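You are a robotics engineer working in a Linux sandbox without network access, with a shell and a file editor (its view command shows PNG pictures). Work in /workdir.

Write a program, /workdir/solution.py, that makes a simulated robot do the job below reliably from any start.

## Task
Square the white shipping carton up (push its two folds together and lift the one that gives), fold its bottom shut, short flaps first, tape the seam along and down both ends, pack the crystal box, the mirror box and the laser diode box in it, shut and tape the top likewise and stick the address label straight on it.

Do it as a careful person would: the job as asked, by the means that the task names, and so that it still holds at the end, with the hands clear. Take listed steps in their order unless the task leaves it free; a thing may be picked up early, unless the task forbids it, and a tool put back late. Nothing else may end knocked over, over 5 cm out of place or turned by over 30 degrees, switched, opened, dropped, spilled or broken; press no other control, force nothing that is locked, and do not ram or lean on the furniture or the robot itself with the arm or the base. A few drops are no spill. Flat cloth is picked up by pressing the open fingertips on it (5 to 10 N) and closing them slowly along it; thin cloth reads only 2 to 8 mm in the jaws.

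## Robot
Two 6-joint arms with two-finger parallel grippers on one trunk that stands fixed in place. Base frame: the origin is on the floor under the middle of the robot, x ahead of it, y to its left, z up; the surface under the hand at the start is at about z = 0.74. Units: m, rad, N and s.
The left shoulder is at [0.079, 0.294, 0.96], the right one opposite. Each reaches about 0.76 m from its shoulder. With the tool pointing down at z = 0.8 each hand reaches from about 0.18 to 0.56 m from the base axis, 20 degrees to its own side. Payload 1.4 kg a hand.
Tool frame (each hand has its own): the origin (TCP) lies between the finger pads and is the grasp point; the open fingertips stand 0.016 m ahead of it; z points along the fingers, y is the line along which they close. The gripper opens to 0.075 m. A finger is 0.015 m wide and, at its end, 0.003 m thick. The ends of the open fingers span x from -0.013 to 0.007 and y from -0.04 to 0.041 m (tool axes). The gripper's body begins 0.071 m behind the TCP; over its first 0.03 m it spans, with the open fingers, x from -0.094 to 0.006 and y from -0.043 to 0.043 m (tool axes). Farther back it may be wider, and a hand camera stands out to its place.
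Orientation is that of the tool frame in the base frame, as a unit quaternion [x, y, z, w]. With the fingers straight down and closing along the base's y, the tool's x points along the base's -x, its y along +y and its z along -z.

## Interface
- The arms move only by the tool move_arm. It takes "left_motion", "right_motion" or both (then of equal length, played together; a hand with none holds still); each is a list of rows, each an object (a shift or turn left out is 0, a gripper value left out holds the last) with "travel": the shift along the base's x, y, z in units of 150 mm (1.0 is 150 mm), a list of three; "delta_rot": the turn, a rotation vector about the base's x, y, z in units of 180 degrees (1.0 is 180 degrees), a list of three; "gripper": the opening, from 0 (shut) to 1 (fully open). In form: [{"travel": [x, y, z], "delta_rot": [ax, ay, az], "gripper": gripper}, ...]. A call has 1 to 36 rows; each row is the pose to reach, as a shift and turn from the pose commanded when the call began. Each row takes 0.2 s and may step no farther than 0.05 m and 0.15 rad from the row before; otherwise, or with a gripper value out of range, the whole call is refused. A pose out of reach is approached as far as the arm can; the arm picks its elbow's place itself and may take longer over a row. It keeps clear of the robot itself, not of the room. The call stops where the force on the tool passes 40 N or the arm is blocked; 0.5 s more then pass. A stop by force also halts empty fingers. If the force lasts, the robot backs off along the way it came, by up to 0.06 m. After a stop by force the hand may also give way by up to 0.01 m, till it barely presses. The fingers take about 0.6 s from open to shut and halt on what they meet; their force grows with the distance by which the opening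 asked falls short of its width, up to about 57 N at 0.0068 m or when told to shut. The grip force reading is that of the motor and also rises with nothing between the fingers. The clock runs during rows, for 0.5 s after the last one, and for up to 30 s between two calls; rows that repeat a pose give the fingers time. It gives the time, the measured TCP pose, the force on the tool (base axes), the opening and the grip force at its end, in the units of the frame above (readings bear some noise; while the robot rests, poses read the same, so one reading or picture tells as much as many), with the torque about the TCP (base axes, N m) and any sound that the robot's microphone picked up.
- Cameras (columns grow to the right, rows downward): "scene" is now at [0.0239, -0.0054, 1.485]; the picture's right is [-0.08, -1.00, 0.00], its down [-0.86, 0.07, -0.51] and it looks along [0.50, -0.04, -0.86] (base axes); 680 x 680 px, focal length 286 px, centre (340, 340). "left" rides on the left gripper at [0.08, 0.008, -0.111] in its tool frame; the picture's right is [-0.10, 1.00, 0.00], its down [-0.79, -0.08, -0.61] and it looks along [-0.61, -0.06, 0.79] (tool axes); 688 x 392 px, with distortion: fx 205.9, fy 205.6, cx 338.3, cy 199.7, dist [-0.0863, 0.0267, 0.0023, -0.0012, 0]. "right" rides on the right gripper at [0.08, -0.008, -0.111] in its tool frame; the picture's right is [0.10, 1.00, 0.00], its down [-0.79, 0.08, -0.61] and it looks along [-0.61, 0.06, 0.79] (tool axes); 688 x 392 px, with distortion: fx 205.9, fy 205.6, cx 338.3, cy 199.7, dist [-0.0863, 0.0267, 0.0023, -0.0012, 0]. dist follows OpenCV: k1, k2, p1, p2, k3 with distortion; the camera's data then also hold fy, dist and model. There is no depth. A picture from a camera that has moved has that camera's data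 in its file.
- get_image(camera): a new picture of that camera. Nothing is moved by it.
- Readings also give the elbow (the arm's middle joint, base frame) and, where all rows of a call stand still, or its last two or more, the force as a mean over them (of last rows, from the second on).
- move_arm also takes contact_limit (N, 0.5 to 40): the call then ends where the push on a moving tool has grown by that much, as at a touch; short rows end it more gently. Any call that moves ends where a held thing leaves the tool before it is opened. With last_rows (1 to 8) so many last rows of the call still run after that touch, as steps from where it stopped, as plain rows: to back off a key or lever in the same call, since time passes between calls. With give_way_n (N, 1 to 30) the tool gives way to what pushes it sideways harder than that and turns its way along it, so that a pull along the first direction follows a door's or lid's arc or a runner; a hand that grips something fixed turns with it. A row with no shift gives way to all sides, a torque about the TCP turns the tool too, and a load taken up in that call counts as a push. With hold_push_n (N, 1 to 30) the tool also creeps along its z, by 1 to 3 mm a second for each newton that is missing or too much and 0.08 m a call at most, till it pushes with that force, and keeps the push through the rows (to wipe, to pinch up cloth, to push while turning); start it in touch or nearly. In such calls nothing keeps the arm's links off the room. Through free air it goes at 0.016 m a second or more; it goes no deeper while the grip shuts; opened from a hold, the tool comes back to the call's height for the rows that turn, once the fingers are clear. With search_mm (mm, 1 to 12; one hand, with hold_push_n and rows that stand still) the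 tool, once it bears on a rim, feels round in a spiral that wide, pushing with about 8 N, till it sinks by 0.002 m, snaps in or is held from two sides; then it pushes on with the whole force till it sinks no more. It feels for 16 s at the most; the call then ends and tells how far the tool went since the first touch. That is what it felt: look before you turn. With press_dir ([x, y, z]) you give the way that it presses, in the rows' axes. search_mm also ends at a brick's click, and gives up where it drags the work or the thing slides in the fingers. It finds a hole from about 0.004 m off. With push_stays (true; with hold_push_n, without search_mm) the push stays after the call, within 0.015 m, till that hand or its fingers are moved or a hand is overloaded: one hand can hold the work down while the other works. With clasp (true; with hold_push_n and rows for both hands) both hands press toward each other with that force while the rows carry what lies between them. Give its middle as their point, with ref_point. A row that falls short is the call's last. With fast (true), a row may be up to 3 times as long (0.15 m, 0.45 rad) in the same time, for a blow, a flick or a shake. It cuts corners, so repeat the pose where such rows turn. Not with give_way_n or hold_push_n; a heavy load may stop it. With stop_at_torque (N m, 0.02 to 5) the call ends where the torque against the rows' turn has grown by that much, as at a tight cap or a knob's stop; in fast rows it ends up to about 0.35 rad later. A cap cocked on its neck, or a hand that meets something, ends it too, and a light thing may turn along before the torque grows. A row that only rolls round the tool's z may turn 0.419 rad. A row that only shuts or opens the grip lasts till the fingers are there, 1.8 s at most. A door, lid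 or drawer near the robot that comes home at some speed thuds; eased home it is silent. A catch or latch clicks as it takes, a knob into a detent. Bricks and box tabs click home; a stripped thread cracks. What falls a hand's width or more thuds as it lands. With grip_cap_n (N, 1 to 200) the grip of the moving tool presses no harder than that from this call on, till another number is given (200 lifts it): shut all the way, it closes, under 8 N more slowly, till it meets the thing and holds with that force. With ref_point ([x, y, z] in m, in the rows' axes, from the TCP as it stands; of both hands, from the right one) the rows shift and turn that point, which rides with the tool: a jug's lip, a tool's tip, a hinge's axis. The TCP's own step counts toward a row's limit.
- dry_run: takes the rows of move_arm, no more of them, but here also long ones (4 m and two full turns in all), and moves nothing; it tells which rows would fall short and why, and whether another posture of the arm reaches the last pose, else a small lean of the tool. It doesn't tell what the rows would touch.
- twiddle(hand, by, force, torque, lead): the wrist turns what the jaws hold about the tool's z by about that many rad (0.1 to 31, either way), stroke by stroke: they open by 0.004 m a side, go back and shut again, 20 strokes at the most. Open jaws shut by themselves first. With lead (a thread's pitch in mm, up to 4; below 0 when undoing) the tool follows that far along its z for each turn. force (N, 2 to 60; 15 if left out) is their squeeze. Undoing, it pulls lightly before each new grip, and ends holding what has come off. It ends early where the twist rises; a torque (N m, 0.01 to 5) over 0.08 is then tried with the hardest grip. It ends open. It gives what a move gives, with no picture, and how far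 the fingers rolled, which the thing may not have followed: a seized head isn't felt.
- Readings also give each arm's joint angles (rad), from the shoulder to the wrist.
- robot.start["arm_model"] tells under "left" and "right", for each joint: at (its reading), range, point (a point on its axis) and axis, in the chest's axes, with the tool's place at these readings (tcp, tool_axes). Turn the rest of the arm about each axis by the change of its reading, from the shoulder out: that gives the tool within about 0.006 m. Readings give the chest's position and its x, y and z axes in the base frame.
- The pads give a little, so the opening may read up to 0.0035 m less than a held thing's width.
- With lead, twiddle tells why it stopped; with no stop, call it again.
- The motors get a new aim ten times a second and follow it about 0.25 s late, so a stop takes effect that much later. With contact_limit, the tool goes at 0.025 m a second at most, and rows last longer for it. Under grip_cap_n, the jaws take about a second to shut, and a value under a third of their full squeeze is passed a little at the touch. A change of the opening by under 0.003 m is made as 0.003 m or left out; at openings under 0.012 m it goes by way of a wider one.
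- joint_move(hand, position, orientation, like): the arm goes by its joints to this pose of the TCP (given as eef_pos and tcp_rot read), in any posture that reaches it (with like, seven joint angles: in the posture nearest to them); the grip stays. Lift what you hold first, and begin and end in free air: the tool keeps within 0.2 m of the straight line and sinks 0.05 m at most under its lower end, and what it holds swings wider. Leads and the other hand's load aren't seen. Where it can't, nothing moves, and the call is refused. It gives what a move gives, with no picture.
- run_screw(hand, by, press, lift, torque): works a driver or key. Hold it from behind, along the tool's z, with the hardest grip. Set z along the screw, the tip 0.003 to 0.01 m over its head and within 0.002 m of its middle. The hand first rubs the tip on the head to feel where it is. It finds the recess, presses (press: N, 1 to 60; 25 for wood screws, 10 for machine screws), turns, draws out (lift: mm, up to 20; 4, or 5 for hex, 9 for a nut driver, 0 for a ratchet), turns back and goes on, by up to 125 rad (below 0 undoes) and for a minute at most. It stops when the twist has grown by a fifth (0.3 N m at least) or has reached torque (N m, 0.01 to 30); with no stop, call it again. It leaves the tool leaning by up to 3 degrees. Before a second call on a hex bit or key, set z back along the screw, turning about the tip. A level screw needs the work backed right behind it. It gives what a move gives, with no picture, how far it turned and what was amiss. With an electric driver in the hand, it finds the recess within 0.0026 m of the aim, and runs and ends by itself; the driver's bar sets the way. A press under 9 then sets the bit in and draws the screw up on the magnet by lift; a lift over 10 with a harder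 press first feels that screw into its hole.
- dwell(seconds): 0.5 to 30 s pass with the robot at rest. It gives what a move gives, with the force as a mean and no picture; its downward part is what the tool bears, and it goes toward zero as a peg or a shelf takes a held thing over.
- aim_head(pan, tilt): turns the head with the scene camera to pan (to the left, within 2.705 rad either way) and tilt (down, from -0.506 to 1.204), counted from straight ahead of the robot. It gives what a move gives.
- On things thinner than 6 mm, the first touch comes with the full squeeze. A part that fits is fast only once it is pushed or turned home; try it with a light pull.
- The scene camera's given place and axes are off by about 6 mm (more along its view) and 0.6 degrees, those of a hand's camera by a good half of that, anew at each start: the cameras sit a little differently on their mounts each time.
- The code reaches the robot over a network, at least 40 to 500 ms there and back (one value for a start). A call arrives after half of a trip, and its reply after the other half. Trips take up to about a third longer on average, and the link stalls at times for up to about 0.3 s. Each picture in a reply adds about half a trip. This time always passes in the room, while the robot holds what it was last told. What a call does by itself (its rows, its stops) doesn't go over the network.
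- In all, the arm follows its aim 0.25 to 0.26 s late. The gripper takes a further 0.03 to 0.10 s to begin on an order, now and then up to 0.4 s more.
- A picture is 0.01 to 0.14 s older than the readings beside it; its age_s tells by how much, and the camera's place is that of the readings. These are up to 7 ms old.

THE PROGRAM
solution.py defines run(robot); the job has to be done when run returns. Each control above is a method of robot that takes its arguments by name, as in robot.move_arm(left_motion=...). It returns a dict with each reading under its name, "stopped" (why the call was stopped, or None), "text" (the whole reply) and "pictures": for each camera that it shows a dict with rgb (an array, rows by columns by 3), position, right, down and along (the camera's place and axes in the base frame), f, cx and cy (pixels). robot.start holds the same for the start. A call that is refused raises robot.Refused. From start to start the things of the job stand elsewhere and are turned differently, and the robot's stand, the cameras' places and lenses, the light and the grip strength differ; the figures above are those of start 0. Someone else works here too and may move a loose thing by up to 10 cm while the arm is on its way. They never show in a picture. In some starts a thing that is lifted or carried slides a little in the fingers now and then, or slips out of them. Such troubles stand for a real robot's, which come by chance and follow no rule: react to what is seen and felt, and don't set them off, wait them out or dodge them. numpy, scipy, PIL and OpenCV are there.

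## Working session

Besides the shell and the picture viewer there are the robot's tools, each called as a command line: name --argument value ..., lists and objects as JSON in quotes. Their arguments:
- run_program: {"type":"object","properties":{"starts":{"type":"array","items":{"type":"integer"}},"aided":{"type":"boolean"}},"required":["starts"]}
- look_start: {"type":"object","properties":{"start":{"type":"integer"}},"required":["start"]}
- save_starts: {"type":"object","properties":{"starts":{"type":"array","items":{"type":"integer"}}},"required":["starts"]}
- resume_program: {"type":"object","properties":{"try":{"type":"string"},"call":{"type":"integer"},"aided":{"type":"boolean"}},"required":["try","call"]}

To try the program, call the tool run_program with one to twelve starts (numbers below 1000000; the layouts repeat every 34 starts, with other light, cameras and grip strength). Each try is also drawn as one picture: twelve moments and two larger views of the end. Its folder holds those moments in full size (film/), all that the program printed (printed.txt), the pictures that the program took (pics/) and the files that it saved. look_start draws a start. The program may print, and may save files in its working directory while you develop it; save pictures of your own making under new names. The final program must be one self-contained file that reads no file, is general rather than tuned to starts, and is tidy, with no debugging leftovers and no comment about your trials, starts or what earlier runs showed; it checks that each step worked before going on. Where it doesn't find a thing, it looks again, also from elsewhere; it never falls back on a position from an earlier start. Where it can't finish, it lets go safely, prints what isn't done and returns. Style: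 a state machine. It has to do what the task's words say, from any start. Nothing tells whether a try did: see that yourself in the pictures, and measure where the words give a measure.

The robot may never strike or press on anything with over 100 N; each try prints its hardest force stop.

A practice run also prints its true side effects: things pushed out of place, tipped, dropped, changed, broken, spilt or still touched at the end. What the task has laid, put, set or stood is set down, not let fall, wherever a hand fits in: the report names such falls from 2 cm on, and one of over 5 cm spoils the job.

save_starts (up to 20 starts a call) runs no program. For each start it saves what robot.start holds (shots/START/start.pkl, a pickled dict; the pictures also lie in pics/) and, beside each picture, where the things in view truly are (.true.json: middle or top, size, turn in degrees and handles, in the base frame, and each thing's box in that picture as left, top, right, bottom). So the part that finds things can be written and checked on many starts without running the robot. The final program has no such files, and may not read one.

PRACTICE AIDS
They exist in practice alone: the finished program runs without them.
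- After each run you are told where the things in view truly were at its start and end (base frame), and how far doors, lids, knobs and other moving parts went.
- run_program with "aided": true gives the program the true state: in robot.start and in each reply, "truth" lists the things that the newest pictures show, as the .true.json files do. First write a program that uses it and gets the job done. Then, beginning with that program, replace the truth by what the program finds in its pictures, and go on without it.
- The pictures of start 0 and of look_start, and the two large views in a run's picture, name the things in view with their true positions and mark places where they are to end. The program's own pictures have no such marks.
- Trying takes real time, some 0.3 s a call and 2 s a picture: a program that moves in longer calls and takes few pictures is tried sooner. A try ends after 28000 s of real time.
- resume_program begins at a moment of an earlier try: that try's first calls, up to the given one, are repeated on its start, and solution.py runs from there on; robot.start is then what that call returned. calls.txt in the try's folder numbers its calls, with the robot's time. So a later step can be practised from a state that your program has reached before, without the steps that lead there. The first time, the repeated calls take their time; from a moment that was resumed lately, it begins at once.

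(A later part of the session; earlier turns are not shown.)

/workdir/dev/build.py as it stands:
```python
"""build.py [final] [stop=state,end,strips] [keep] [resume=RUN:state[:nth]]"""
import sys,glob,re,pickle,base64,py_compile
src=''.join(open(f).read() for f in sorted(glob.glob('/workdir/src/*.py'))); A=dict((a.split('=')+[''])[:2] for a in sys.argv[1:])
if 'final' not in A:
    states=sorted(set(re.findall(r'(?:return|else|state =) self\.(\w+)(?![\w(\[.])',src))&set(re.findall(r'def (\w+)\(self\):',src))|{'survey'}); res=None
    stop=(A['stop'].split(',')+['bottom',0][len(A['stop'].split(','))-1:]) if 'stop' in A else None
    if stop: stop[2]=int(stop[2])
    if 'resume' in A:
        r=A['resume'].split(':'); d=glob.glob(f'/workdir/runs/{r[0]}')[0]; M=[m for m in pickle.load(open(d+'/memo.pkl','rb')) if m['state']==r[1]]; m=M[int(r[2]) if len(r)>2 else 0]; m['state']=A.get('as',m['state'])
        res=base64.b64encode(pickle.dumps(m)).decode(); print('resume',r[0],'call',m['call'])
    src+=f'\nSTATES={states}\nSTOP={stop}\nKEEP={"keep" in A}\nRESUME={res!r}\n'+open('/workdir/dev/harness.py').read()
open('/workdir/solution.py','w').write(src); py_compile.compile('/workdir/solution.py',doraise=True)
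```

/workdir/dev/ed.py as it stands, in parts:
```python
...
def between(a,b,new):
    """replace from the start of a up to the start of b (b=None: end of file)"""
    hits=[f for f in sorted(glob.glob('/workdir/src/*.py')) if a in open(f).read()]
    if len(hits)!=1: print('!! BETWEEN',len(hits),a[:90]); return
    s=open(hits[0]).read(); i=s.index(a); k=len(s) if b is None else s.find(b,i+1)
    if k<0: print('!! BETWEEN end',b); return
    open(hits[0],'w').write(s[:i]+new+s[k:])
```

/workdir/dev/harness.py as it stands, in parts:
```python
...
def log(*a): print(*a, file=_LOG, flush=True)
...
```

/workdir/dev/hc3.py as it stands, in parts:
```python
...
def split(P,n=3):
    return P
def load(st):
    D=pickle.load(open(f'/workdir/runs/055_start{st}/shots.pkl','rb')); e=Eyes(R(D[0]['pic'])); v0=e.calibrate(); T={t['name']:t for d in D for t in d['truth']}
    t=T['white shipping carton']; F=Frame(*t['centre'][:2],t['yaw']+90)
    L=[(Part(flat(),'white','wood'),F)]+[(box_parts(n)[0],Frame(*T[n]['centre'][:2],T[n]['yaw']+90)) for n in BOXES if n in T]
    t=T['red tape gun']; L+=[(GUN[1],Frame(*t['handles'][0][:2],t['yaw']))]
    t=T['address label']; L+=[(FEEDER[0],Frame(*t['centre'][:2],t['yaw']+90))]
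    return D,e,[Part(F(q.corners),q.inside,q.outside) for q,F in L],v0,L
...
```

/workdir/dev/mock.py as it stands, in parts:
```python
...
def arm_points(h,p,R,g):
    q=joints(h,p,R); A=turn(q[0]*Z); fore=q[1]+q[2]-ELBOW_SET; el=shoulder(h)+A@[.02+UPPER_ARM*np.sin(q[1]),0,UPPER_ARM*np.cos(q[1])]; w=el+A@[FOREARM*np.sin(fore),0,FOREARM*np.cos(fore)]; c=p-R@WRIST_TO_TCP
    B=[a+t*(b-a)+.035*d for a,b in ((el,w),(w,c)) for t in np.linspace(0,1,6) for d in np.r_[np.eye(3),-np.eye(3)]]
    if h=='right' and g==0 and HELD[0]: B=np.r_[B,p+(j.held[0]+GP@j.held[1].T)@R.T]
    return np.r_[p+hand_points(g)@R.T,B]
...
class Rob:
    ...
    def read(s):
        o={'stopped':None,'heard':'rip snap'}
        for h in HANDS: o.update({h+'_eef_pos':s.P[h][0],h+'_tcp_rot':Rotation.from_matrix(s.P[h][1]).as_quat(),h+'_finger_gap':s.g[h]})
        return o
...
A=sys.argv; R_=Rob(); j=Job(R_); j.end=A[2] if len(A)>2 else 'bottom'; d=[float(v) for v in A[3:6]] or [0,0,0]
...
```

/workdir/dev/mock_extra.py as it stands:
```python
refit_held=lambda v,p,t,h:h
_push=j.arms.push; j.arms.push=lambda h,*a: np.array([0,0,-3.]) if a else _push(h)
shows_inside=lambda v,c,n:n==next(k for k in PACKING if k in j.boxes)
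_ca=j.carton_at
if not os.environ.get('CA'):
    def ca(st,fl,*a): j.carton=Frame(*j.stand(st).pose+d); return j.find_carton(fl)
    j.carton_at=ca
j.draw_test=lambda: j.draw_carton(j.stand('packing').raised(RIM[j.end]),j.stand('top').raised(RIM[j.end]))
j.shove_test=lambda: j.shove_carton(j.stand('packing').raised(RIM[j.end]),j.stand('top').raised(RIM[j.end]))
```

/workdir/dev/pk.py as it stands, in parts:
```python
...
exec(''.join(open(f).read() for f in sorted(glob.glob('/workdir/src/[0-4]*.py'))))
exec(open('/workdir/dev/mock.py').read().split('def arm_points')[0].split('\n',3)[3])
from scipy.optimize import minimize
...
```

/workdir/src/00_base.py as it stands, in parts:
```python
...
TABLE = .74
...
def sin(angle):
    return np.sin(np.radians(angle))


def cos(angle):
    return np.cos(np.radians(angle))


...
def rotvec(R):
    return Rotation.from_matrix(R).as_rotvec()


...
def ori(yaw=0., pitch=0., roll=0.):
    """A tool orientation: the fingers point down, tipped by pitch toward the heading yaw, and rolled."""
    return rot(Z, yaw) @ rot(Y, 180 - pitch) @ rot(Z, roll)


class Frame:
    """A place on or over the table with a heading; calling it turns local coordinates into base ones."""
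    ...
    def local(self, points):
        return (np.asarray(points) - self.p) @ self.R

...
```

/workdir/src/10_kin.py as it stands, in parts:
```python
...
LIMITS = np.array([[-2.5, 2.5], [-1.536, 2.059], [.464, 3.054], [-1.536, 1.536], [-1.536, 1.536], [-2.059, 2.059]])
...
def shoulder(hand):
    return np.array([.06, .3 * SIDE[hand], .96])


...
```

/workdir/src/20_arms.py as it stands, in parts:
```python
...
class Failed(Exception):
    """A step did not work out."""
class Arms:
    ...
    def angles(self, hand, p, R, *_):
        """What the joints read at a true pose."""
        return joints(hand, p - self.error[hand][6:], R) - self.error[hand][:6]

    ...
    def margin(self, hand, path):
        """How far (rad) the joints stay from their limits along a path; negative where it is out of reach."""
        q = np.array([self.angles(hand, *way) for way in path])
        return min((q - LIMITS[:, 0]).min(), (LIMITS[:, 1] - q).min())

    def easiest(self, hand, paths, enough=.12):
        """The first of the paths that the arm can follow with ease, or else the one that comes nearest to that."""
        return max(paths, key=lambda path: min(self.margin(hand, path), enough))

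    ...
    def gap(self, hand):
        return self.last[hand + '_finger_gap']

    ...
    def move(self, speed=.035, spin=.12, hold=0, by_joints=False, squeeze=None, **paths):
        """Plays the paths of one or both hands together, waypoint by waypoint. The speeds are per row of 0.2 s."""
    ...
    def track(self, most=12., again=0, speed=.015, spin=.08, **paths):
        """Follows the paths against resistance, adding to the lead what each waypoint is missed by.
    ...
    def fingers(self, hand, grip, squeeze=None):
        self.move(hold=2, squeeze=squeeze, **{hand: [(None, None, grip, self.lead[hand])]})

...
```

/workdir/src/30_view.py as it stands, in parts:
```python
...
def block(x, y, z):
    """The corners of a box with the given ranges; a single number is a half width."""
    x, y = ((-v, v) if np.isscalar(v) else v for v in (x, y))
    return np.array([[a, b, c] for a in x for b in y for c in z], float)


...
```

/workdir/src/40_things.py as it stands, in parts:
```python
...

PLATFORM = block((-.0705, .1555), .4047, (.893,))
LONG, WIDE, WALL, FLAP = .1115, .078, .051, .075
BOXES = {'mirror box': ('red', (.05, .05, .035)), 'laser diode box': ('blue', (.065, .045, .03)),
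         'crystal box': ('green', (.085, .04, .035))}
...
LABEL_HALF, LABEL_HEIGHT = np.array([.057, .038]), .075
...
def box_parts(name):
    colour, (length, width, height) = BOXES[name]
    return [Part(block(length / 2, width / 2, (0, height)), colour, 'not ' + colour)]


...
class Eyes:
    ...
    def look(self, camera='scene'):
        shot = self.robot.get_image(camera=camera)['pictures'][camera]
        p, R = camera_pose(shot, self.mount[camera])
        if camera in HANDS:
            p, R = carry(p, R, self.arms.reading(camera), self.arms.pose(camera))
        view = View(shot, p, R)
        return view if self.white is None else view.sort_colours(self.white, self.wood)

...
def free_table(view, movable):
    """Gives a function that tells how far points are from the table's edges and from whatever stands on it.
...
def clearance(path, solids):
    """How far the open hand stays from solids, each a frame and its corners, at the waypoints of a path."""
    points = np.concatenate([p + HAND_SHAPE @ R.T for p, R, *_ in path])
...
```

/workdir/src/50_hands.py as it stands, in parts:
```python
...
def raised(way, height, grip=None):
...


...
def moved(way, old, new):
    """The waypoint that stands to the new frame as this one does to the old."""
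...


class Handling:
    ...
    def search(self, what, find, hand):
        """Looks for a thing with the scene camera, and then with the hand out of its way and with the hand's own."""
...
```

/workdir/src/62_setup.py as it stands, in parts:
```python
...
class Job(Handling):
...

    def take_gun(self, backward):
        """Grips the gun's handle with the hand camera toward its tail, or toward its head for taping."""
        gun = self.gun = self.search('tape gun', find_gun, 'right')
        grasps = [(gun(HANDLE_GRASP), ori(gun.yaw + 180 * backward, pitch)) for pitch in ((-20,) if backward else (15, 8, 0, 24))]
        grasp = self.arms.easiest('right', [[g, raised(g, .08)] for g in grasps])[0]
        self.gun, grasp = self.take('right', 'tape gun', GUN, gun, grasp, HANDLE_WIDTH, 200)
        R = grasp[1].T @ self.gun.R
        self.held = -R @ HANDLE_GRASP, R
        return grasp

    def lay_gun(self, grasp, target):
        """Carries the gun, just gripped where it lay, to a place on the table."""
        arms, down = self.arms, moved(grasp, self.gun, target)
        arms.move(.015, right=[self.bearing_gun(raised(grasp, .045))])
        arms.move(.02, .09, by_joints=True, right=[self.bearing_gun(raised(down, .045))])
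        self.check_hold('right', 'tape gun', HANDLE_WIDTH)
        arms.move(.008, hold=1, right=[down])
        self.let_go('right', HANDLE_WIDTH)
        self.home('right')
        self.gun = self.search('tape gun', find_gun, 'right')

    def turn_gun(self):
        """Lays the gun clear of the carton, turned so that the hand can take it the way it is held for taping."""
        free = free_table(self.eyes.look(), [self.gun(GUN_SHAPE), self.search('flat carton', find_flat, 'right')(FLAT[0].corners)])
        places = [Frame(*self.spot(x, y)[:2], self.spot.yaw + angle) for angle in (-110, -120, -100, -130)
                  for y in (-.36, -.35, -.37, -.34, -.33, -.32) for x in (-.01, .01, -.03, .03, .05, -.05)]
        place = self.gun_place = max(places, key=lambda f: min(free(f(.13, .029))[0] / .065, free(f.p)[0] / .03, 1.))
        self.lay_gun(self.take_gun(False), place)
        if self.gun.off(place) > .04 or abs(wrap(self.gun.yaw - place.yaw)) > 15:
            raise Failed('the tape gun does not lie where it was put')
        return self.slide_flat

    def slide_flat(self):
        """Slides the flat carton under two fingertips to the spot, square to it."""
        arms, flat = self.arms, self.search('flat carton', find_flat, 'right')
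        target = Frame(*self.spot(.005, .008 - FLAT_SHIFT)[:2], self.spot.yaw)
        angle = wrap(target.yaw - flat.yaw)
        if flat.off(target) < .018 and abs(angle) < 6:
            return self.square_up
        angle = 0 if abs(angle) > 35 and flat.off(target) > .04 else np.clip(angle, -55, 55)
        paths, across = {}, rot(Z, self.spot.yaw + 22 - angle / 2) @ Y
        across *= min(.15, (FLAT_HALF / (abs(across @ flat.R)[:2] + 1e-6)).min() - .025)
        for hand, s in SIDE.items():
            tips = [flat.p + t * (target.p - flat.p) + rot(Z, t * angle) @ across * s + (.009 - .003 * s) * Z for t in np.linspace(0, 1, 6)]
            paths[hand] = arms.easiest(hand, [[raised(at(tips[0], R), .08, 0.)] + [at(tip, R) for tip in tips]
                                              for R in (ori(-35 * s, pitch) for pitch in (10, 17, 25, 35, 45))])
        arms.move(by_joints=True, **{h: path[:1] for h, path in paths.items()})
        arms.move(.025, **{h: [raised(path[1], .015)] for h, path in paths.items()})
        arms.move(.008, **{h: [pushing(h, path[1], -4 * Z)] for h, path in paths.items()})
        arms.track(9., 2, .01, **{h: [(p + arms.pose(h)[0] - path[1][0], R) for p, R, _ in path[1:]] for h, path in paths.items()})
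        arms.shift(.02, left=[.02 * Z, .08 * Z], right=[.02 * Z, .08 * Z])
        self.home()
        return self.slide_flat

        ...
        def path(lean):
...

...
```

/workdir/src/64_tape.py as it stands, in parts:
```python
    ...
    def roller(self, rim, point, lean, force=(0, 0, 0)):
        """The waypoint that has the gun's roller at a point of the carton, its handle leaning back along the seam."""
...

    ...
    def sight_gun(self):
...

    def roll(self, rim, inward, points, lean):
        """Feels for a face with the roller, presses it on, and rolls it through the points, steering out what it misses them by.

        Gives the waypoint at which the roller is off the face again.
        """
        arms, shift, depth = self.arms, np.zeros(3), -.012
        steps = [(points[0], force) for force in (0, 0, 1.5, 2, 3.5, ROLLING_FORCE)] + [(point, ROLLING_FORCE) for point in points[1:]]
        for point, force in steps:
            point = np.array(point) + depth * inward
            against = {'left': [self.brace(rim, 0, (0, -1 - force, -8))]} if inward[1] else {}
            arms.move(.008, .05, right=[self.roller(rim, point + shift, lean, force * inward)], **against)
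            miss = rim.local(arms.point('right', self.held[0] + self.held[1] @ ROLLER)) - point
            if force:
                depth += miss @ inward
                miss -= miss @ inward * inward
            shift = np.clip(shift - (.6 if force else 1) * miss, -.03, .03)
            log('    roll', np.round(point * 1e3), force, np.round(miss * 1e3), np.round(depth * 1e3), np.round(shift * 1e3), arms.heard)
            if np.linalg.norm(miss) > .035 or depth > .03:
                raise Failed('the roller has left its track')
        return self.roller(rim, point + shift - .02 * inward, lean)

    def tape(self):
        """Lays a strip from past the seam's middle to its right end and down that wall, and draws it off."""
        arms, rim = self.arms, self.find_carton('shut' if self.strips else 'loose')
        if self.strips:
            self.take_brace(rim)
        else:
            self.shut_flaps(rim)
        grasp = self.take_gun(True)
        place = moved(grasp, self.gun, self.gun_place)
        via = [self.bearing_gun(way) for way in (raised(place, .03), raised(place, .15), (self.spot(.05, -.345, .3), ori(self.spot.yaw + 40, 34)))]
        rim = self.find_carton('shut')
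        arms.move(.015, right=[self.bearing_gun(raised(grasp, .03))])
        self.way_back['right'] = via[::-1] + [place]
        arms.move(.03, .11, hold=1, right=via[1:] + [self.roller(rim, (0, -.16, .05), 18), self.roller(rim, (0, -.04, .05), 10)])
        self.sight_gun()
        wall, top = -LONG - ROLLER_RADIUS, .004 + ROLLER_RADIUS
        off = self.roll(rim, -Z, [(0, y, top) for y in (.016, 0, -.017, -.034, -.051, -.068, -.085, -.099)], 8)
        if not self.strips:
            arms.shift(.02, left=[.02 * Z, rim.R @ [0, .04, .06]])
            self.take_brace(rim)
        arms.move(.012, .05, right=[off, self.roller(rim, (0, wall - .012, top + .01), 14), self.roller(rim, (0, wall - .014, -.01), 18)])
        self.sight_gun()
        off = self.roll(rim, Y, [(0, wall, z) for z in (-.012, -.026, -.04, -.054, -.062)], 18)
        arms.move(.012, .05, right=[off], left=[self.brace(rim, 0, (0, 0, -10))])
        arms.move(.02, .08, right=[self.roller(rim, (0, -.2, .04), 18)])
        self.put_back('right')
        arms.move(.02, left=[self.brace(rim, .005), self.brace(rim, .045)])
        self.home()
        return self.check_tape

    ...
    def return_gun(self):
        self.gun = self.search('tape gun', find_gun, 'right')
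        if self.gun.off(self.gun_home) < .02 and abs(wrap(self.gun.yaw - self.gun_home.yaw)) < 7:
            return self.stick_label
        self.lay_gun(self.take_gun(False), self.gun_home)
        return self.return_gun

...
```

```bash
cd /workdir; cat dev/mock.py; cat dev/sum.sh dev/lg.sh; cat dev/ed.py
```

```text
"""kinematic check of states: mock.py state[,state..] [end] [dx dy dyaw]"""
import glob,sys
exec(''.join(open(f).read() for f in sorted(glob.glob('/workdir/src/[0-9]*.py'))))
def hand_points(g):
    P=[]
    for z in np.linspace(.016,-.071,9):
        t=np.interp(-z,[-.016,.02,.055,.071],[.003,.0095,.027,.027]); f=np.interp(-z,[-.016,.02,.071],[-.01,-.042,-.094])
        P+=[[x,s*(g/2+y),z] for x in np.linspace(f,.006,5) for s in (1,-1) for y in (0,t)]
    P+=[[x,y,z] for x in np.linspace(-.094,.006,6) for y in np.linspace(-.043,.043,5) for z in (-.071,-.1)]
    P+=[[-.044+.043*cos(a),.043*sin(a),z] for a in range(0,360,30) for z in np.arange(-.2,-.1,.02)]
    P+=[[x,y,z] for x in np.linspace(0,.095,6) for y in (-.02,.02) for z in (-.1,-.13)]
    return np.array(P)
def arm_points(h,p,R,g):
    q=joints(h,p,R); A=turn(q[0]*Z); fore=q[1]+q[2]-ELBOW_SET; el=shoulder(h)+A@[.02+UPPER_ARM*np.sin(q[1]),0,UPPER_ARM*np.cos(q[1])]; w=el+A@[FOREARM*np.sin(fore),0,FOREARM*np.cos(fore)]; c=p-R@WRIST_TO_TCP
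    B=[a+t*(b-a)+.035*d for a,b in ((el,w),(w,c)) for t in np.linspace(0,1,6) for d in np.r_[np.eye(3),-np.eye(3)]]
    if h=='right' and g==0 and HELD[0]: B=np.r_[B,p+(j.held[0]+GP@j.held[1].T)@R.T]
    return np.r_[p+hand_points(g)@R.T,B]
HELD=[0]; GP=np.r_[disc(.13,.029,.0525,(.005,.053)),disc(.2345,-.0325,.0125,(.005,.053)),block((-.058,.07),.011,(.013,.041))]
log=lambda *a:None
_tg,_lg=Job.take_gun,Job.let_go
def tg(s,*a): HELD[0]=0; o=_tg(s,*a); HELD[0]=1; return o
def lg(s,*a): HELD[0]=0; _lg(s,*a)
Job.take_gun,Job.let_go=tg,lg
def dist(P,f,c):
    L=f.local(P); d=np.maximum(c.min(0)-L,L-c.max(0)); return np.where(d.max(1)>0,np.linalg.norm(np.maximum(d,0),axis=1),d.max(1))
class Rob:
    Refused=KeyError
    def __init__(s):
        s.P={h:HOME[h] for h in HANDS}; s.g={h:OPEN for h in HANDS}; s.start=s.read(); s.rows=[]
    def read(s):
        o={'stopped':None,'heard':'rip snap'}
        for h in HANDS: o.update({h+'_eef_pos':s.P[h][0],h+'_tcp_rot':Rotation.from_matrix(s.P[h][1]).as_quat(),h+'_finger_gap':s.g[h]})
        return o
    def dwell(s,**k): return s.read()
    def move_arm(s,**k):
        P0=dict(s.P)
        for i in range(max(len(k.get(h+'_motion',[])) for h in HANDS)):
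            for h in HANDS:
                if h+'_motion' in k:
                    r=k[h+'_motion'][i]; s.P[h]=(P0[h][0]+.15*np.array(r['travel']),turn(np.pi*np.array(r['delta_rot']))@P0[h][1]); s.g[h]=r.get('gripper',s.g[h]/OPEN)*OPEN
            s.rows.append((dict(s.P),dict(s.g)))
        return s.read()
A=sys.argv; R_=Rob(); j=Job(R_); j.end=A[2] if len(A)>2 else 'bottom'; d=[float(v) for v in A[3:6]] or [0,0,0]
here=Frame(j.spot.p[0]+d[0],j.spot.p[1]+d[1],d[2]); j.carton=here; j.label=Frame(.45,.225,1); j.gun=j.gun_place=j.gun_home=Frame(.4,-.46,-110)
j.boxes={n:Frame(.3+.1*i,.3,0) for i,n in enumerate(BOXES)}
import os
if os.environ.get('SET'): exec(os.environ['SET'])
if not os.environ.get('LEAD'): sag_=sag; pushing=lambda h,w,*a:w
SOL={}; OUT=[]; JN={}
def tube(): SOL['c']=(here,lying_parts(j.end=='top')[0].corners); return here,88.
def carton(flaps,**k):
    here=j.carton; SOL['c']=(here,block(WIDE,LONG,(0,RIM[j.end]+{'up':FLAP,'long ones up':FLAP,'loose':.05,'shut':.004}[flaps]))); return here.raised(RIM[j.end])
j.holds=lambda h:j.way_back[h] is not None; j.arms.miss=lambda *a:0; j.find_tube=tube; j.find_carton=carton; j.check_hold=lambda *a:None
j.search=lambda what,*a:{'flat carton':Frame(*here(0,-FLAT_SHIFT)[:2],here.yaw),'tape gun':j.gun,'address label':j.label}.get(what) or j.boxes[what]
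j.eyes.look=lambda *a:None; refine=lambda v,p,f,*a:f
for f in glob.glob('/workdir/dev/mock_extra.py'): exec(open(f).read())
_mv=Arms.move
def mv(s,*a,**k):
    R_.rows=[]; _mv(s,*a,**k); f=sys._getframe(1)
    while not isinstance(f.f_locals.get('self'),Handling): f=f.f_back
    w=f'{f.f_code.co_name}:{f.f_lineno}'; o={}
    for h in HANDS:
        if h in k:
            pts=[arm_points(h,*P[h],g[h]) for P,g in R_.rows]; m=[s.margin(h,[P[h]]) for P,g in R_.rows[::2]]+[s.margin(h,[s.goal[h]])]
            c=[dist(x,*SOL['c']).min() for x in pts] if SOL else [1]
            Q=np.array([s.angles(h,*P[h]) for P,g in R_.rows]+[s.angles(h,*s.goal[h])]); D=np.r_[(Q-LIMITS[:,0]).min(0),(LIMITS[:,1]-Q).min(0)]; JN[w,h]=min(JN.get((w,h),(9,'')),(D.min(),['sw','li','el','pi','ya','ro'][D.argmin()%6]+'-+'[D.argmin()//6]))
            o[h]=[np.degrees(min(m)),1e3*min(c),1e3*c[-1],1e3*min(x[:,2].min() for x in pts)-740,1e3*min(dist(x,j.label,F.corners).min() for x in pts for F in FEEDER)]
    P,g=R_.rows[-1]; a,b=(arm_points(h,*P[h],g[h])[::2] for h in HANDS); hh=np.linalg.norm(a[:,None]-b,axis=2).min()*1e3
    if OUT and OUT[-1][0]==w:
        for h in o: OUT[-1][1][h]=np.minimum(OUT[-1][1].get(h,o[h]),o[h])
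        OUT[-1][2]=min(hh,OUT[-1][2])
    else: OUT.append([w,o,hh])
Arms.move=mv
for st in A[1].split(','): getattr(j,st)()
print('margin, carton(min,end), table, feeder')
import os
for w,o,hh in OUT:
  if os.environ.get('ALL') or hh<40 or any(v[0]<12 or min(v[3:])<15 for v in o.values()): print(w,*[h[0]+str([int(min(x,99)) for x in v]).replace(' ','')+(JN[w,h][1] if v[0]<12 else '') for h,v in o.items()],f'hh{hh:.0f}' if hh<40 else '')
#!/bin/bash
# sum.sh RUNPREFIX : one line of states per start
for d in /workdir/runs/$1*; do echo "## $(basename $d): $(grep '^==\|^!!' $d/log.txt | sed -E 's/^== ([a-z_]+) .*/\1/; s/^!! [a-z_]+ (Failed)?/!!/' | sed -E 's/check_/c_/; s/fold_short_flaps/short/; s/fold_long_flaps/long/; s/turn_carton/turn/' | cut -c1-70 | uniq -c | awk '{c=$1; $1=""; printf "%s%s", $0, (c>1?"x"c:"")}' | sed 's/survey make_room turn_gun slide_flatx2 square_up/START/; s/tape c_tape turnx3 tape c_tape/TAPED/g; s/tip_over c_tipped stand_up c_standing/TIPPED/; s/pack c_packing pack c_packing pack c_packing/PACKED/; s/return_gunx2 stick_label c_label/FINISHED/')"; grep -h "taped\|askew" $d/log.txt | awk '{printf "%s %.2f %.2f; ", $1,$2,$3} END{print ""}'; done
#!/bin/bash
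# lg.sh run from-state [nlines] [nth]   (consecutive lines of one caller are cut to the last; ALL=1 keeps them)
f=$(ls -d /workdir/runs/$1 | tail -1)/log.txt
n=$(grep -n "^== $2" $f | sed -n "${4:-1}p" | cut -d: -f1)
tail -n +${n:-1} $f | grep -v " home:" | awk -v all=$ALL '{k=($2 ~ /^\[/)?$3:NR; if(NR>1&&(k!=pk||all))print pl; pk=k; pl=$0} END{print pl}' | head -${3:-40} | sed -E 's/ +/ /g; s/, /,/g; s/([[,(-])0\./\1./g; s/ \[[0-9]+\] [a-z_]+:/ :/; s/<[a-z_]+:[0-9]+//; s/ a[0-4] / /g; s/ m[2-9][0-9]//g; s/ t0 / /' | cut -c1-170
import glob
def sub(a,b,files='/workdir/src/*.py',all=False):
    hits=[f for f in sorted(glob.glob(files)) if a in open(f).read()]
    if not hits or (not all and (len(hits)>1 or open(hits[0]).read().count(a)>1)): print('!! SUB',len(hits),a[:90]); return
    for f in hits:
        s=open(f).read(); open(f,'w').write(s.replace(a,b))
def between(a,b,new):
    """replace from the start of a up to the start of b (b=None: end of file)"""
    hits=[f for f in sorted(glob.glob('/workdir/src/*.py')) if a in open(f).read()]
    if len(hits)!=1: print('!! BETWEEN',len(hits),a[:90]); return
    s=open(hits[0]).read(); i=s.index(a); k=len(s) if b is None else s.find(b,i+1)
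    if k<0: print('!! BETWEEN end',b); return
    open(hits[0],'w').write(s[:i]+new+s[k:])
```

```bash
cd /workdir; cat > src/68_exp.py <<'EOF'

    def exp(self):
        import re
        a = self.arms
        def first(hand, ways):
            rows = [{'travel': ((p - a.aim[hand][0]) / .15).tolist(), 'delta_rot': (rotvec(R @ a.aim[hand][1].T) / np.pi).tolist()} for p, R in ways]
            o = self.robot.dry_run(**{hand + '_motion': rows})
            t = ' '.join(str(v) for k, v in o.items() if 'short' in k)
            m = re.search(r'\d+', t)
            return (np.round(ways[int(m.group()) - 1][0], 3).tolist() if m else None), t
        n = 0
        for x, pitch, roll in ((.1, 0, 0), (.14, 0, 0), (.2, 0, 0), (.23, 0, 0), (.25, 0, 0), (.2, 5, 0), (.23, 5, 0), (.23, 10, 0), (.23, 15, 0), (.26, 15, 0), (.23, 30, 0), (.28, 30, 0), (.2, -10, 0), (.2, 0, 90), (.2, 15, 90)):
            r, t = first('left', [(np.array([x, .186, z]), ori(0, pitch, roll)) for z in np.linspace(.92, .745, 36)])
            log(x, pitch, roll, r, t[:400] if n < 2 else t[:60]); n += 1
        for y in (.38, .4, .42, .44, .46, .48):
            r, t = first('right', [(np.array([x, -y, .765]), ori(0, 15)) for x in np.linspace(.34, .2, 36)])
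            log(y, r, t[:60])
EOF
python3 dev/build.py resume=102_start49:make_room as=exp
```

```text
resume 102_start49 call 32
```

resume_program --try "102_start49" --call 32 --aided true

```text
start 49: the program ran to its end; ended at 58 s after 21 calls; force stops 0; side effects: none; picture: runs/104_start49/film.png
truly, at the start (base frame, m): white shipping carton middle [0.314, -0.025, 0.742], turned -68.0 degrees; crystal box middle [0.375, 0.176, 0.757], turned -33.0 degrees; white shipping carton inside top [0.272, -0.042, 0.818], turned -68.0 degrees; mirror box middle [0.252, 0.403, 0.757], turned 21.0 degrees; laser diode box middle [0.23, 0.186, 0.755], turned 171.0 degrees; address label middle [0.412, 0.32, 0.815], turned -95.0 degrees; white shipping carton left wall middle [0.301, 0.008, 0.748], turned to 2.0 degrees (shut 90.0, open 0.0); white shipping carton left bottom flap middle [0.222, -0.024, 0.748], turned to 0.0 degrees (shut 90.0, open 0.0); white shipping carton front bottom flap middle [0.231, -0.058, 0.742], turned to 0.0 degrees (shut 90.0, open 0.0); white shipping carton left top flap middle [0.379, 0.039, 0.748], turned to 0.0 degrees (shut 90.0, open 0.0); white shipping carton front top flap middle [0.396, 0.008, 0.742], turned to 0.0 degrees (shut 90.0, open 0.0); white shipping carton back wall middle [0.369, -0.164, 0.751], turned to 178.0 degrees (shut 90.0, open 0.0); white shipping carton back bottom flap middle [0.287, -0.197, 0.751], turned to 0.0 degrees (shut 90.0, open 0.0); label feeder middle [0.437, 0.318, 0.777], turned -95.0 degrees; white shipping carton back top flap middle [0.452, -0.131, 0.751], turned to 0.0 degrees (shut 90.0, open 0.0); red tape gun middle [0.342, -0.363, 0.769], turned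 -10.0 degrees
truly, at the end (base frame, m): white shipping carton middle [0.314, -0.025, 0.742], turned -68.0 degrees; crystal box middle [0.375, 0.176, 0.757], turned -33.0 degrees; white shipping carton inside top [0.272, -0.042, 0.818], turned -68.0 degrees; mirror box middle [0.252, 0.403, 0.757], turned 21.0 degrees; laser diode box middle [0.23, 0.186, 0.755], turned 171.0 degrees; address label middle [0.412, 0.32, 0.815], turned -95.0 degrees; label feeder middle [0.437, 0.318, 0.777], turned -95.0 degrees; red tape gun middle [0.342, -0.363, 0.769], turned -10.0 degrees; white shipping carton right bottom flap middle [0.303, -0.228, 0.744], turned to -0.0 degrees (shut 90.0, open 0.0); white shipping carton back bottom flap middle [0.287, -0.197, 0.751], turned to 0.0 degrees (shut 90.0, open 0.0); white shipping carton left top flap middle [0.379, 0.039, 0.748], turned to 0.0 degrees (shut 90.0, open 0.0); white shipping carton left wall middle [0.301, 0.008, 0.748], turned to 2.0 degrees (shut 90.0, open 0.0); white shipping carton left bottom flap middle [0.222, -0.024, 0.748], turned to 0.0 degrees (shut 90.0, open 0.0); white shipping carton front top flap middle [0.396, 0.008, 0.742], turned to 0.0 degrees (shut 90.0, open 0.0); white shipping carton back wall middle [0.369, -0.164, 0.751], turned to 178.0 degrees (shut 90.0, open 0.0); white shipping carton front bottom flap middle [0.231, -0.058, 0.742], turned to 0.0 degrees (shut 90.0, open 0.0)
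truly, parts that move: white shipping carton left wall turns from 90 (shut) to 0 (open) degrees: 2 at the start, 2 to 2 on the way, 2 at the end; white shipping carton left bottom flap turns from 90 (shut) to 0 (open) degrees: 0 at the start, 0 to 0 on the way, 0 at the end; white shipping carton front bottom flap turns from 90 (shut) to 0 (open) degrees: 0 at the start, 0 to 0 on the way, 0 at the end; white shipping carton left top flap turns from 90 (shut) to 0 (open) degrees: 0 at the start, 0 to 0 on the way, 0 at the end; white shipping carton front top flap turns from 90 (shut) to 0 (open) degrees: 0 at the start, 0 to 0 on the way, 0 at the end; white shipping carton back wall turns from 90 (shut) to 0 (open) degrees: 178 at the start, 178 to 178 on the way, 178 at the end; white shipping carton back bottom flap turns from 90 (shut) to 0 (open) degrees: 0 at the start, 0 to 0 on the way, 0 at the end; white shipping carton back top flap turns from 90 (shut) to 0 (open) degrees: 0 at the start, 0 to 0 on the way, 0 at the end
The job is at its end.
```

```bash
cd /workdir; cat $(ls -d runs/104*)/log.txt | cut -c1-520
```

```text
0.1 0 0 [0.1, 0.186, 0.92] row 1, 2, 3, 4, 5, 6, 7, 8, 9, 10, 11, 12, 13, 14, 15, 16, 17, 18, 19, 20, 21, 22, 23, 24, 25, 26, 27, 28, 29, 30, 31, 32, 33, 34, 35, 36 (row 1: the arm would meet the robot's body; short by 0.032 m and 0.017 rad; no clear posture reaches the last pose from here)
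0.14 0 0 [0.14, 0.186, 0.87] row 11, 12, 13, 14, 15, 16, 17, 18, 19, 20, 21, 22, 23, 24, 25, 26, 27, 28, 29, 30, 31, 32, 33, 34, 35, 36 (row 11: the arm would meet the robot's body; short by 0.006 m and 0.0 rad; no clear posture reaches the last pose from here)
0.2 0 0 [0.2, 0.186, 0.75] row 35, 36 (row 35: the arm would meet the robot's body; sho
0.23 0 0 [0.23, 0.186, 0.75] row 35, 36 (row 35: the arm would meet the robot's body; sho
0.25 0 0 [0.25, 0.186, 0.75] row 35, 36 (row 35: the arm would meet the robot's body; sho
0.2 5 0 [0.2, 0.186, 0.76] row 33, 34, 35, 36 (row 33: the arm would meet the robot's b
0.23 5 0 [0.23, 0.186, 0.755] row 34, 35, 36 (row 34: the arm would meet the robot's body;
0.23 10 0 [0.23, 0.186, 0.765] row 32, 33, 34, 35, 36 (row 32: the arm would meet the robot
0.23 15 0 [0.23, 0.186, 0.775] row 30, 31, 32, 33, 34, 35, 36 (row 30: the arm would meet t
0.26 15 0 [0.26, 0.186, 0.775] row 30, 31, 32, 33, 34, 35, 36 (row 30: the arm would meet t
0.23 30 0 [0.23, 0.186, 0.825] row 20, 21, 22, 23, 24, 25, 26, 27, 28, 29, 30, 31, 32, 33, 
0.28 30 0 [0.28, 0.186, 0.805] row 24, 25, 26, 27, 28, 29, 30, 31, 32, 33, 34, 35, 36 (row 
0.2 -10 0 None 
0.2 0 90 [0.2, 0.186, 0.87] row 11, 12, 13, 14, 15, 16, 17, 18, 19, 20, 21, 22, 23, 24, 
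0.2 15 90 [0.2, 0.186, 0.875] row 10, 11, 12, 13, 14, 15, 16, 17, 18, 19, 20, 21, 22, 23, 
0.38 [0.288, -0.38, 0.765] row 14, 15, 16, 17, 18, 19, 20, 21, 22, 23, 24, 25, 26, 27, 
0.4 [0.288, -0.4, 0.765] row 14, 15, 16, 17, 18, 19, 20, 21, 22, 23, 24, 25, 26, 27, 
0.42 [0.288, -0.42, 0.765] row 14, 15, 16, 17, 18, 19, 20, 21, 22, 23, 24, 25, 26, 27, 
0.44 None 
0.46 None 
0.48 None 
END C[0.314, -0.025, 0.742] y-68 t0 w2 {'left': [1.2, 1.4, -1.5, 2.7, -1.4, 3.7, 2.3, -3.0, -4.6], 'right': [0.0, -0.4, 0.8, 0.9, -0.6, 0.1, 8.4, 2.5, -4.5]}
```

```bash
cd /workdir; rm src/68_exp.py; python3 - <<'EOF'
import sys; sys.path.insert(0,'dev'); from ed import *
# body clearance in the margin
sub('''        """How far (rad) the joints stay from their limits along a path; negative where it is out of reach."""
        q = np.array([self.angles(hand, *way) for way in path])
        return min((q - LIMITS[:, 0]).min(), (LIMITS[:, 1] - q).min())''',
'''        """How far the joints stay from their limits (rad) and the hand from the body (dm); negative if the path is out of reach."""
        q = np.array([self.angles(hand, *way) for way in path])
        return min((q - LIMITS[:, 0]).min(), (LIMITS[:, 1] - q).min(), 10 * clearance(path, [(Frame(0, 0, 0, 0), BODY)]))''')
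sub('''PLATFORM = block((-.0705, .1555), .4047, (.893,))
''','''PLATFORM = block((-.0705, .1555), .4047, (.893,))
BODY = block((-.1, .172), .42, (0, .857))
''')
sub('''for R in (ori(-35 * s, pitch) for pitch in (10, 17, 25, 35, 45))])''',
    '''for R in (ori(-yaw * s, pitch) for yaw in (35, 55, 75) for pitch in (10, 17, 25, 35, 45))])''')
sub('''    def take_gun(self, backward):
        """Grips the gun's handle with the hand camera toward its tail, or toward its head for taping."""''',
'''    def take_gun(self, target, backward=False):
        """Grips the gun's handle, to lay it at the target later, with the hand camera toward its tail or, for taping, its head."""''')
sub('''(15, 8, 0, 24))]
        grasp = self.arms.easiest('right', [[g, raised(g, .08)] for g in grasps])[0]''',
'''(15, 8, 0, -8, 24))]
        grasp = self.arms.easiest('right', [[g, raised(g, .08), moved(g, gun, target)] for g in grasps])[0]''')
sub('''    def lay_gun(self, grasp, target):
        """Carries the gun, just gripped where it lay, to a place on the table."""
        arms, down = self.arms, moved(grasp, self.gun, target)
''','''    def lay_gun(self, target):
        """Carries the gun to another place on the table."""
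        arms, grasp = self.arms, self.take_gun(target)
        down = moved(grasp, self.gun, target)
''')
sub('self.lay_gun(self.take_gun(False), place)','self.lay_gun(place)')
sub('self.lay_gun(self.take_gun(False), self.gun_home)','self.lay_gun(self.gun_home)')
sub('grasp = self.take_gun(True)','grasp = self.take_gun(self.gun_place, backward=True)')
# wall roll
sub('''        Gives the waypoint at which the roller is off the face again.''','''        Gives the waypoint at which the roller is off the face again, and how much deeper than thought the face was met.''')
sub('return self.roller(rim, point + shift - .02 * inward, lean)','return self.roller(rim, point + shift - .02 * inward, lean), depth')
sub('off = self.roll(rim, -Z,','off, depth = self.roll(rim, -Z,')
sub('''self.roller(rim, (0, wall - .014, -.01), 18)])
        self.sight_gun()
        off = self.roll(rim, Y, [(0, wall, z) for z in (-.012, -.026, -.04, -.054, -.062)], 18)''',
'''self.roller(rim, (0, wall - .014, -.01), 18)])
        self.sight_gun()
        off, _ = self.roll(rim, Y, [(0, wall, z) for z in np.linspace(-.01 - np.clip(depth, 0, .022), -.062 - np.clip(depth - .012, 0, .008), 5)], 18)''')
EOF
grep -n "roll \[" runs/102_start35/log.txt | tail -42 | cut -c1-120 | awk 'NR%1==0' | tail -26
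```

```text
884:    roll [   0. -136.  -12.] 1.5 [-3.  0.  5.] -0.0 [-4. -2. -5.] 
886:    roll [   0. -124.  -12.] 2 [ 8.  0. 13.] 8.0 [ -9.  -2. -12.] 
888:    roll [   0. -116.  -12.] 3.5 [-23.   0.  17.] 72.0 [  5.  -2. -23.] 
921:    roll [ 0. 16. 28.] 0 [4. 4. 2.] -12.0 [-4. -4. -2.] 
923:    roll [ 0. 16. 28.] 0 [2. 1. 1.] -12.0 [-7. -4. -3.] 
925:    roll [ 0. 16. 28.] 1.5 [-17. -12.   0.] 4.0 [ 3.  3. -3.] 
927:    roll [ 0. 16. 12.] 2 [-1. -3.  0.] 11.0 [ 4.  4. -3.] 
929:    roll [ 0. 16.  5.] 3.5 [ 4. -2.  0.] 13.0 [ 1.  6. -3.] rip
931:    roll [ 0. 16.  4.] 5.5 [ 3. -1.  0.] 13.0 [-0.  7. -3.] 
933:    roll [0. 0. 3.] 5.5 [1. 8. 0.] 14.0 [-1.  2. -3.] rip
935:    roll [  0. -17.   3.] 5.5 [-2.  8.  0.] 14.0 [ 0. -3. -3.] 
937:    roll [  0. -34.   3.] 5.5 [-3.  6.  0.] 14.0 [ 2. -7. -3.] rip
939:    roll [  0. -51.   2.] 5.5 [-0.  2.  0.] 14.0 [ 2. -8. -3.] rip
941:    roll [  0. -68.   2.] 5.5 [0. 3. 0.] 14.0 [  2. -10.  -3.] rip
943:    roll [  0. -85.   2.] 5.5 [1. 1. 0.] 14.0 [  2. -10.  -3.] rip
945:    roll [  0. -99.   2.] 5.5 [ 0. -0.  0.] 14.0 [  2. -10.  -3.] 
949:    roll [   0. -136.  -12.] 0 [4. 2. 2.] -12.0 [-4. -2. -2.] 
951:    roll [   0. -136.  -12.] 0 [0. 1. 1.] -12.0 [-4. -4. -2.] 
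953:    roll [   0. -136.  -12.] 1.5 [-4.  0.  3.] -2.0 [-2. -4. -4.] 
955:    roll [   0. -126.  -12.] 2 [1. 0. 2.] -0.0 [-3. -4. -5.] rip
957:    roll [   0. -124.  -12.] 3.5 [0. 0. 1.] 3.0 [-3. -4. -6.] 
959:    roll [   0. -121.  -12.] 5.5 [-0.  0.  4.] 10.0 [-3. -4. -8.] 
961:    roll [   0. -114.  -26.] 5.5 [4. 0. 5.] 12.0 [ -5.  -4. -11.] 
963:    roll [   0. -112.  -40.] 5.5 [5. 0. 3.] 12.0 [ -8.  -4. -13.] rip
965:    roll [   0. -112.  -54.] 5.5 [3. 0. 2.] 12.0 [-10.  -4. -14.] rip
967:    roll [   0. -112.  -62.] 5.5 [2. 0. 1.] 12.0 [-11.  -4. -14.] snap, rip
```

```bash
cd /workdir; cat > /tmp/foot.py <<'EOF'
import sys,re
s=open('/workdir/dev/mock.py').read()
s=s.replace("for st in A[1].split(','): getattr(j,st)()","""
LOW=[]
_m2=Rob.move_arm
def m2(s,**k):
    n=len(s.rows); o=_m2(s,**k)
    for P,g in s.rows[n:]:
        x=arm_points('left',*P['left'],g['left']); LOW.append(x[x[:,2]<TABLE+.045])
    return o
Rob.move_arm=m2
for st in A[1].split(','):
    try: getattr(j,st)()
    except Failed as e: print(st,e)
L=np.concatenate(LOW)
for x0 in np.arange(.2,.52,.02):
    m=(L[:,0]>=x0)&(L[:,0]<x0+.02)
    if m.any(): print(f'{x0:.2f}:{L[m,1].max():.3f}',end=' ')
print(); sys.exit()
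""")
exec(s)
EOF
for a in "square_up bottom" "square_up bottom 0 .015 5" "square_up bottom -.015 .015 -5" "tip_over bottom" "fold_short_flaps bottom"; do echo "$a"; python3 /tmp/foot.py $a 2>&1 | tail -2; done
```

```text
square_up bottom
0.20:0.075 0.22:0.067 0.24:0.066 0.26:0.072 0.30:0.107 0.32:0.099 0.34:0.105 0.36:0.078 0.38:0.072 
square_up bottom 0 .015 5
0.20:0.073 0.22:0.067 0.24:0.074 0.28:0.113 0.30:0.106 0.32:0.107 0.34:0.115 0.36:0.084 0.38:0.077 
square_up bottom -.015 .015 -5
0.22:0.106 0.24:0.094 0.26:0.099 0.30:0.130 0.32:0.121 0.34:0.118 0.36:0.123 0.38:0.088 
tip_over bottom

fold_short_flaps bottom
```

```bash
cd /workdir; python3 - <<'EOF'
import json,glob,numpy as np
for n in range(34):
    T={}
    for f in glob.glob(f'shots/{n}/pics/*.true.json'):
        d=json.load(open(f)); d=d if isinstance(d,list) else d.get('things',d)
        for t in d: T[t['name']]=t
    o=f'{n:2d}'
    for k,h in (('crystal box',(.0425,.02)),('mirror box',(.025,.025)),('laser diode box',(.0325,.0225))):
        t=T.get(k)
        if not t: o+=' ?'; continue
        c=np.array(t['centre'][:2]); a=np.radians(t['yaw']); R=np.array([[np.cos(a),-np.sin(a)],[np.sin(a),np.cos(a)]])
        C=c+np.array([[i*h[0],j*h[1]] for i in (1,-1) for j in (1,-1)])@R.T
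        old=c[1]<.115; new=(C[:,1]<np.where(C[:,0]<.41,.135,.08)).any()
        o+=f" {k[0]}({c[0]:.2f},{c[1]:.2f}){'OLD' if old else 'new' if new else '   '}"
    for k in ('label feeder','red tape gun','white shipping carton'):
        t=T.get(k); o+=f" {k.split()[-1][0].upper()}({t['centre'][0]:.2f},{t['centre'][1]:.2f},{t['yaw']:.0f})" if t else ' ?'
    print(o.replace('0.','.'))
EOF
```

```text
 0 c(.47,.18)    m(.45,.09)OLD l(.33,.14)new F(.61,.14,-89) ? C(.44,-.12,-103)
 1 c(.32,.25)    m(.47,.15)    l(.31,.02)OLD F(.61,.10,-108) G(.47,-.45,19) C(.48,-.11,-76)
 2 c(.49,.11)OLD m(.48,-.05)OLD l(.35,-.09)OLD F(.59,-.12,-139) ? ?
 3 c(.42,.20)    m(.51,.11)OLD l(.47,.29)    ? ? ?
 4 c(.37,.12)new m(.28,-.00)OLD l(.46,.25)    F(.55,.13,-103) ? ?
 5 c(.31,.12)new m(.42,.13)new l(.38,.33)    F(.53,.17,-90) ? C(.41,-.04,-90)
 6 c(.38,.24)    m(.39,.12)new l(.31,.13)new F(.60,.16,-103) ? C(.49,-.07,-97)
 7 c(.40,.22)    m(.42,.33)    l(.51,.28)    F(.63,.11,-88) G(.48,-.47,33) C(.38,-.10,-75)
 8 c(.42,.29)    m(.34,.07)OLD l(.36,.19)    F(.58,.12,-83) ? C(.45,-.09,-88)
 9 c(.35,.26)    m(.54,.34)    l(.26,.19)    F(.47,.23,-89) ? C(.32,.01,-84)
10 c(.46,.28)    m(.45,.17)    l(.36,.20)    F(.61,.18,-65) ? C(.45,-.04,-84)
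11 c(.37,.24)    m(.53,.13)    l(.40,.08)OLD F(.68,.13,-120) G(.50,-.46,24) C(.45,-.10,-61)
12 c(.44,.26)    m(.35,.08)OLD l(.44,.13)new F(.60,.15,-72) G(.47,-.48,24) ?
13 c(.40,.21)    m(.48,.13)    l(.34,.06)OLD F(.62,.12,-111) ? ?
14 c(.29,.22)    m(.38,.07)OLD l(.23,.04)OLD F(.56,.15,-97) G(.42,-.45,5) C(.35,-.10,-78)
15 c(.38,.18)    m(.25,.40)    l(.23,.19)    F(.44,.32,-95) G(.34,-.36,-10) C(.31,-.03,-68)
16 c(.36,-.05)OLD m(.46,.10)OLD l(.44,.24)    F(.62,.17,-90) ? ?
17 c(.45,.23)    m(.36,.20)    l(.37,.33)    F(.65,.21,-103) ? C(.45,.01,-61)
18 c(.50,.32)    m(.41,.10)OLD l(.35,.20)    F(.53,.16,-91) ? C(.45,-.11,16)
19 c(.38,.08)OLD m(.51,.04)OLD l(.48,.21)    F(.65,.10,-90) G(.54,-.45,17) ?
20 c(.32,.21)    m(.37,.12)new l(.46,.20)    F(.60,.12,-105) ? C(.41,-.11,-88)
21 c(.46,.38)    m(.35,.24)    l(.24,.26)    F(.47,.21,-92) ? C(.34,-.02,-62)
22 c(.34,.06)OLD m(.47,.06)OLD l(.40,.18)    F(.57,.24,-89) ? ?
23 c(.35,.32)    m(.44,.24)    l(.28,.20)    F(.56,.26,-91) ? C(.40,-.00,-113)
24 c(.34,.31)    m(.39,.20)    l(.23,.18)    F(.52,.17,-76) ? C(.32,.00,-69)
25 c(.40,.15)new m(.55,.17)    l(.50,.27)    F(.71,.10,-83) ? ?
26 c(.47,.25)    m(.31,.16)new l(.33,.06)OLD F(.61,.08,-111) G(.51,-.51,-13) C(.43,-.15,-80)
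27 c(.45,.30)    m(.32,.20)    l(.40,.11)OLD F(.61,.12,-94) ? ?
28 c(.42,.22)    m(.56,.13)    l(.42,.09)OLD F(.70,.12,-98) ? ?
29 c(.40,.27)    m(.52,.24)    l(.39,.07)OLD F(.63,.08,-97) G(.46,-.41,-9) C(.39,-.16,-10)
30 c(.41,.22)    m(.33,.18)    l(.43,.10)OLD F(.63,.09,-103) G(.45,-.48,4) C(.46,-.09,-83)
31 c(.36,.35)    m(.58,.30)    l(.27,.23)    F(.45,.21,-77) G(.39,-.36,5) C(.37,-.02,-74)
32 c(.41,.09)OLD m(.45,.20)    l(.32,.11)OLD F(.59,.13,-126) ? ?
33 c(.47,-.04)OLD m(.41,.02)OLD l(.55,.16)    ? G(.17,-.48,-16) ?
```

```bash
cd /workdir; python3 - <<'EOF'
import sys; sys.path.insert(0,'dev'); from ed import *
between('''    def make_room(self):''','''        place, width = places''','''    def in_the_way(self, points):
        """Which of the points lie where the carton or the left hand will be."""
        x, y, _ = self.spot.local(points).T
        return y < np.where(x < -.01, .235, .18)

    def make_room(self):
        """Sets aside, one by one, the boxes that stand where the carton will be worked on."""
        corners = {name: box(box_parts(name)[0].corners) for name, box in self.boxes.items()}
        name = next((n for n in corners if self.in_the_way(corners[n]).any()), None)
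        if name is None:
            return self.turn_gun
        free = free_table(self.eyes.look(), [corners[name]])
        places = self.spot(np.array([[x, y, 0] for x in np.arange(-.17, .14, .01) for y in np.arange(.245, .52, .01)]))
        places = places[~self.in_the_way(places - self.spot.R @ [.055, .055, 0])]
        reach = np.linalg.norm((places - shoulder('left'))[:, :2], axis=1)
        score = np.minimum(free(places), .075) - .05 * abs(reach - .33) - np.maximum(abs(reach - .33) - .1, 0)
''')
between('''        stations = ((-.1, .09)''','''        arms.move(.008, left=path[3:5])''','''        stations = ((-.1, .09), (-.084, .012), (-.052, .003), (-.07, .015), (-.1, .033), (-.1, .15))
        path = arms.easiest('left', [[(label(x, 0, LABEL_HEIGHT + z), ori(label.yaw, pitch, -90)) for x, z in stations] for pitch in (68, 60, 52)])
        arms.move(by_joints=True, left=[(*path[0], .04)])
        arms.move(.02, left=path[1:2])
        arms.track(4., 1, .01, left=path[1:3])
        arms.fingers('left', 0., 20)
        for back in (.007, .013, .019):
            if arms.gap('left') > .0025:
                arms.fingers('left', .025)
                arms.move(.006, left=[(path[2][0] - back * label.R[:, 0], path[2][1], None, arms.lead['left'])])
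                arms.fingers('left', 0.)
        if arms.gap('left') > .0025:
            raise Failed('the fingers have more than the label between them')
''')
EOF
grep -n "take_label" runs/102_start40/log.txt | cut -c1-200 | head -20; grep -n "take_label" runs/102_start39/log.txt | cut -c1-200 | head; python3 dev/build.py
```

```text
749:  636 [1193] take_label:1502<stick_label:1515 l e[1,3,2] a1 F[2,-1,-1] g39 m27   | L[0.58, 0.163, 0.815] y-103.0 t0 C[0.516, -0.142, 0.792
750:  637 [1195] take_label:1503<stick_label:1515 l e[-2,2,1] a1 F[4,-2,-2] g39 m15   | L[0.58, 0.163, 0.815] y-103.0 t0 C[0.516, -0.142, 0.792
751:  638 [1196] take_label:1504<stick_label:1515 l e[-2,2,1] a1 F[4,-2,-2] g39 m15   | L[0.58, 0.163, 0.815] y-103.0 t0 C[0.516, -0.142, 0.792
752:  639 [1197] take_label:1504<stick_label:1515 l e[0,1,3] a0 F[5,-3,-3] g39 m20   | L[0.58, 0.163, 0.815] y-103.0 t0 C[0.516, -0.142, 0.792
753:  640 [1198] take_label:1504<stick_label:1515 l e[-1,2,1] a0 F[5,-3,-3] g39 m20   | L[0.58, 0.163, 0.815] y-103.0 t0 C[0.516, -0.142, 0.792
754:  641 [1201] take_label:1505<stick_label:1515 l e[0,1,0] a0 F[4,-2,-2] g6 m20   | L[0.58, 0.163, 0.818] y-103.0 t0 C[0.516, -0.142, 0.792
755:  642 [1204] take_label:1506<stick_label:1515 l e[-7,4,-24] a5 F[-5,2,5] g6 m17   | L[0.523, 0.177, 0.82] y-102.0 t0 C[0.516, -0.142, 0.792
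756:  643 [1206] take_label:1507<stick_label:1515 l e[-2,1,-3] a1 F[2,-1,0] g0 m30   | L[0.536, 0.173, 0.928] y-102.0 t35 C[0.516, -0.142, 0.792
771:  643 [1199] take_label:1502<stick_label:1515 l e[-1,0,0] a0 F[1,0,0] g40 m12   | L[0.505, 0.17, 0.815] y-90.0 t0 C[0.515, -0.155, 0.792
772:  644 [1200] take_label:1503<stick_label:1515 l e[-2,0,-1] a0 F[2,-1,-1] g40 m8   | L[0.505, 0.17, 0.815] y-90.0 t0 C[0.515, -0.155, 0.792
773:  645 [1201] take_label:1504<stick_label:1515 l e[-2,0,-1] a0 F[2,-1,-1] g40 m8   | L[0.505, 0.17, 0.815] y-90.0 t0 C[0.515, -0.155, 0.792
774:  646 [1202] take_label:1504<stick_label:1515 l e[1,-1,3] a1 F[3,-1,-1] g40 m13   | L[0.505, 0.17, 0.815] y-90.0 t0 C[0.515, -0.155, 0.792
775:  647 [1203] take_label:1504<stick_label:1515 l e[0,1,-2] a0 F[2,-1,-1] g40 m13   | L[0.505, 0.17, 0.815] y-90.0 t0 C[0.515, -0.155, 0.792
776:  648 [1209] take_label:1505<stick_label:1515 l e[0,1,1] a1 F[2,-1,-1] g0 m13   | L[0.506, 0.17, 0.822] y-90.0 t0 C[0.515, -0.155, 0.792
777:  649 [1211] take_label:1506<stick_label:1515 l e[1,0,0] a0 F[-1,0,1] g0 m11   | L[0.453, 0.171, 0.835] y-90.0 t22 C[0.515, -0.155, 0.792
778:  650 [1213] take_label:1507<stick_label:1515 l e[-1,0,-3] a0 F[0,0,0] g0 m17   | L[0.443, 0.172, 0.936] y-90.0 t32 C[0.515, -0.155, 0.792
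```

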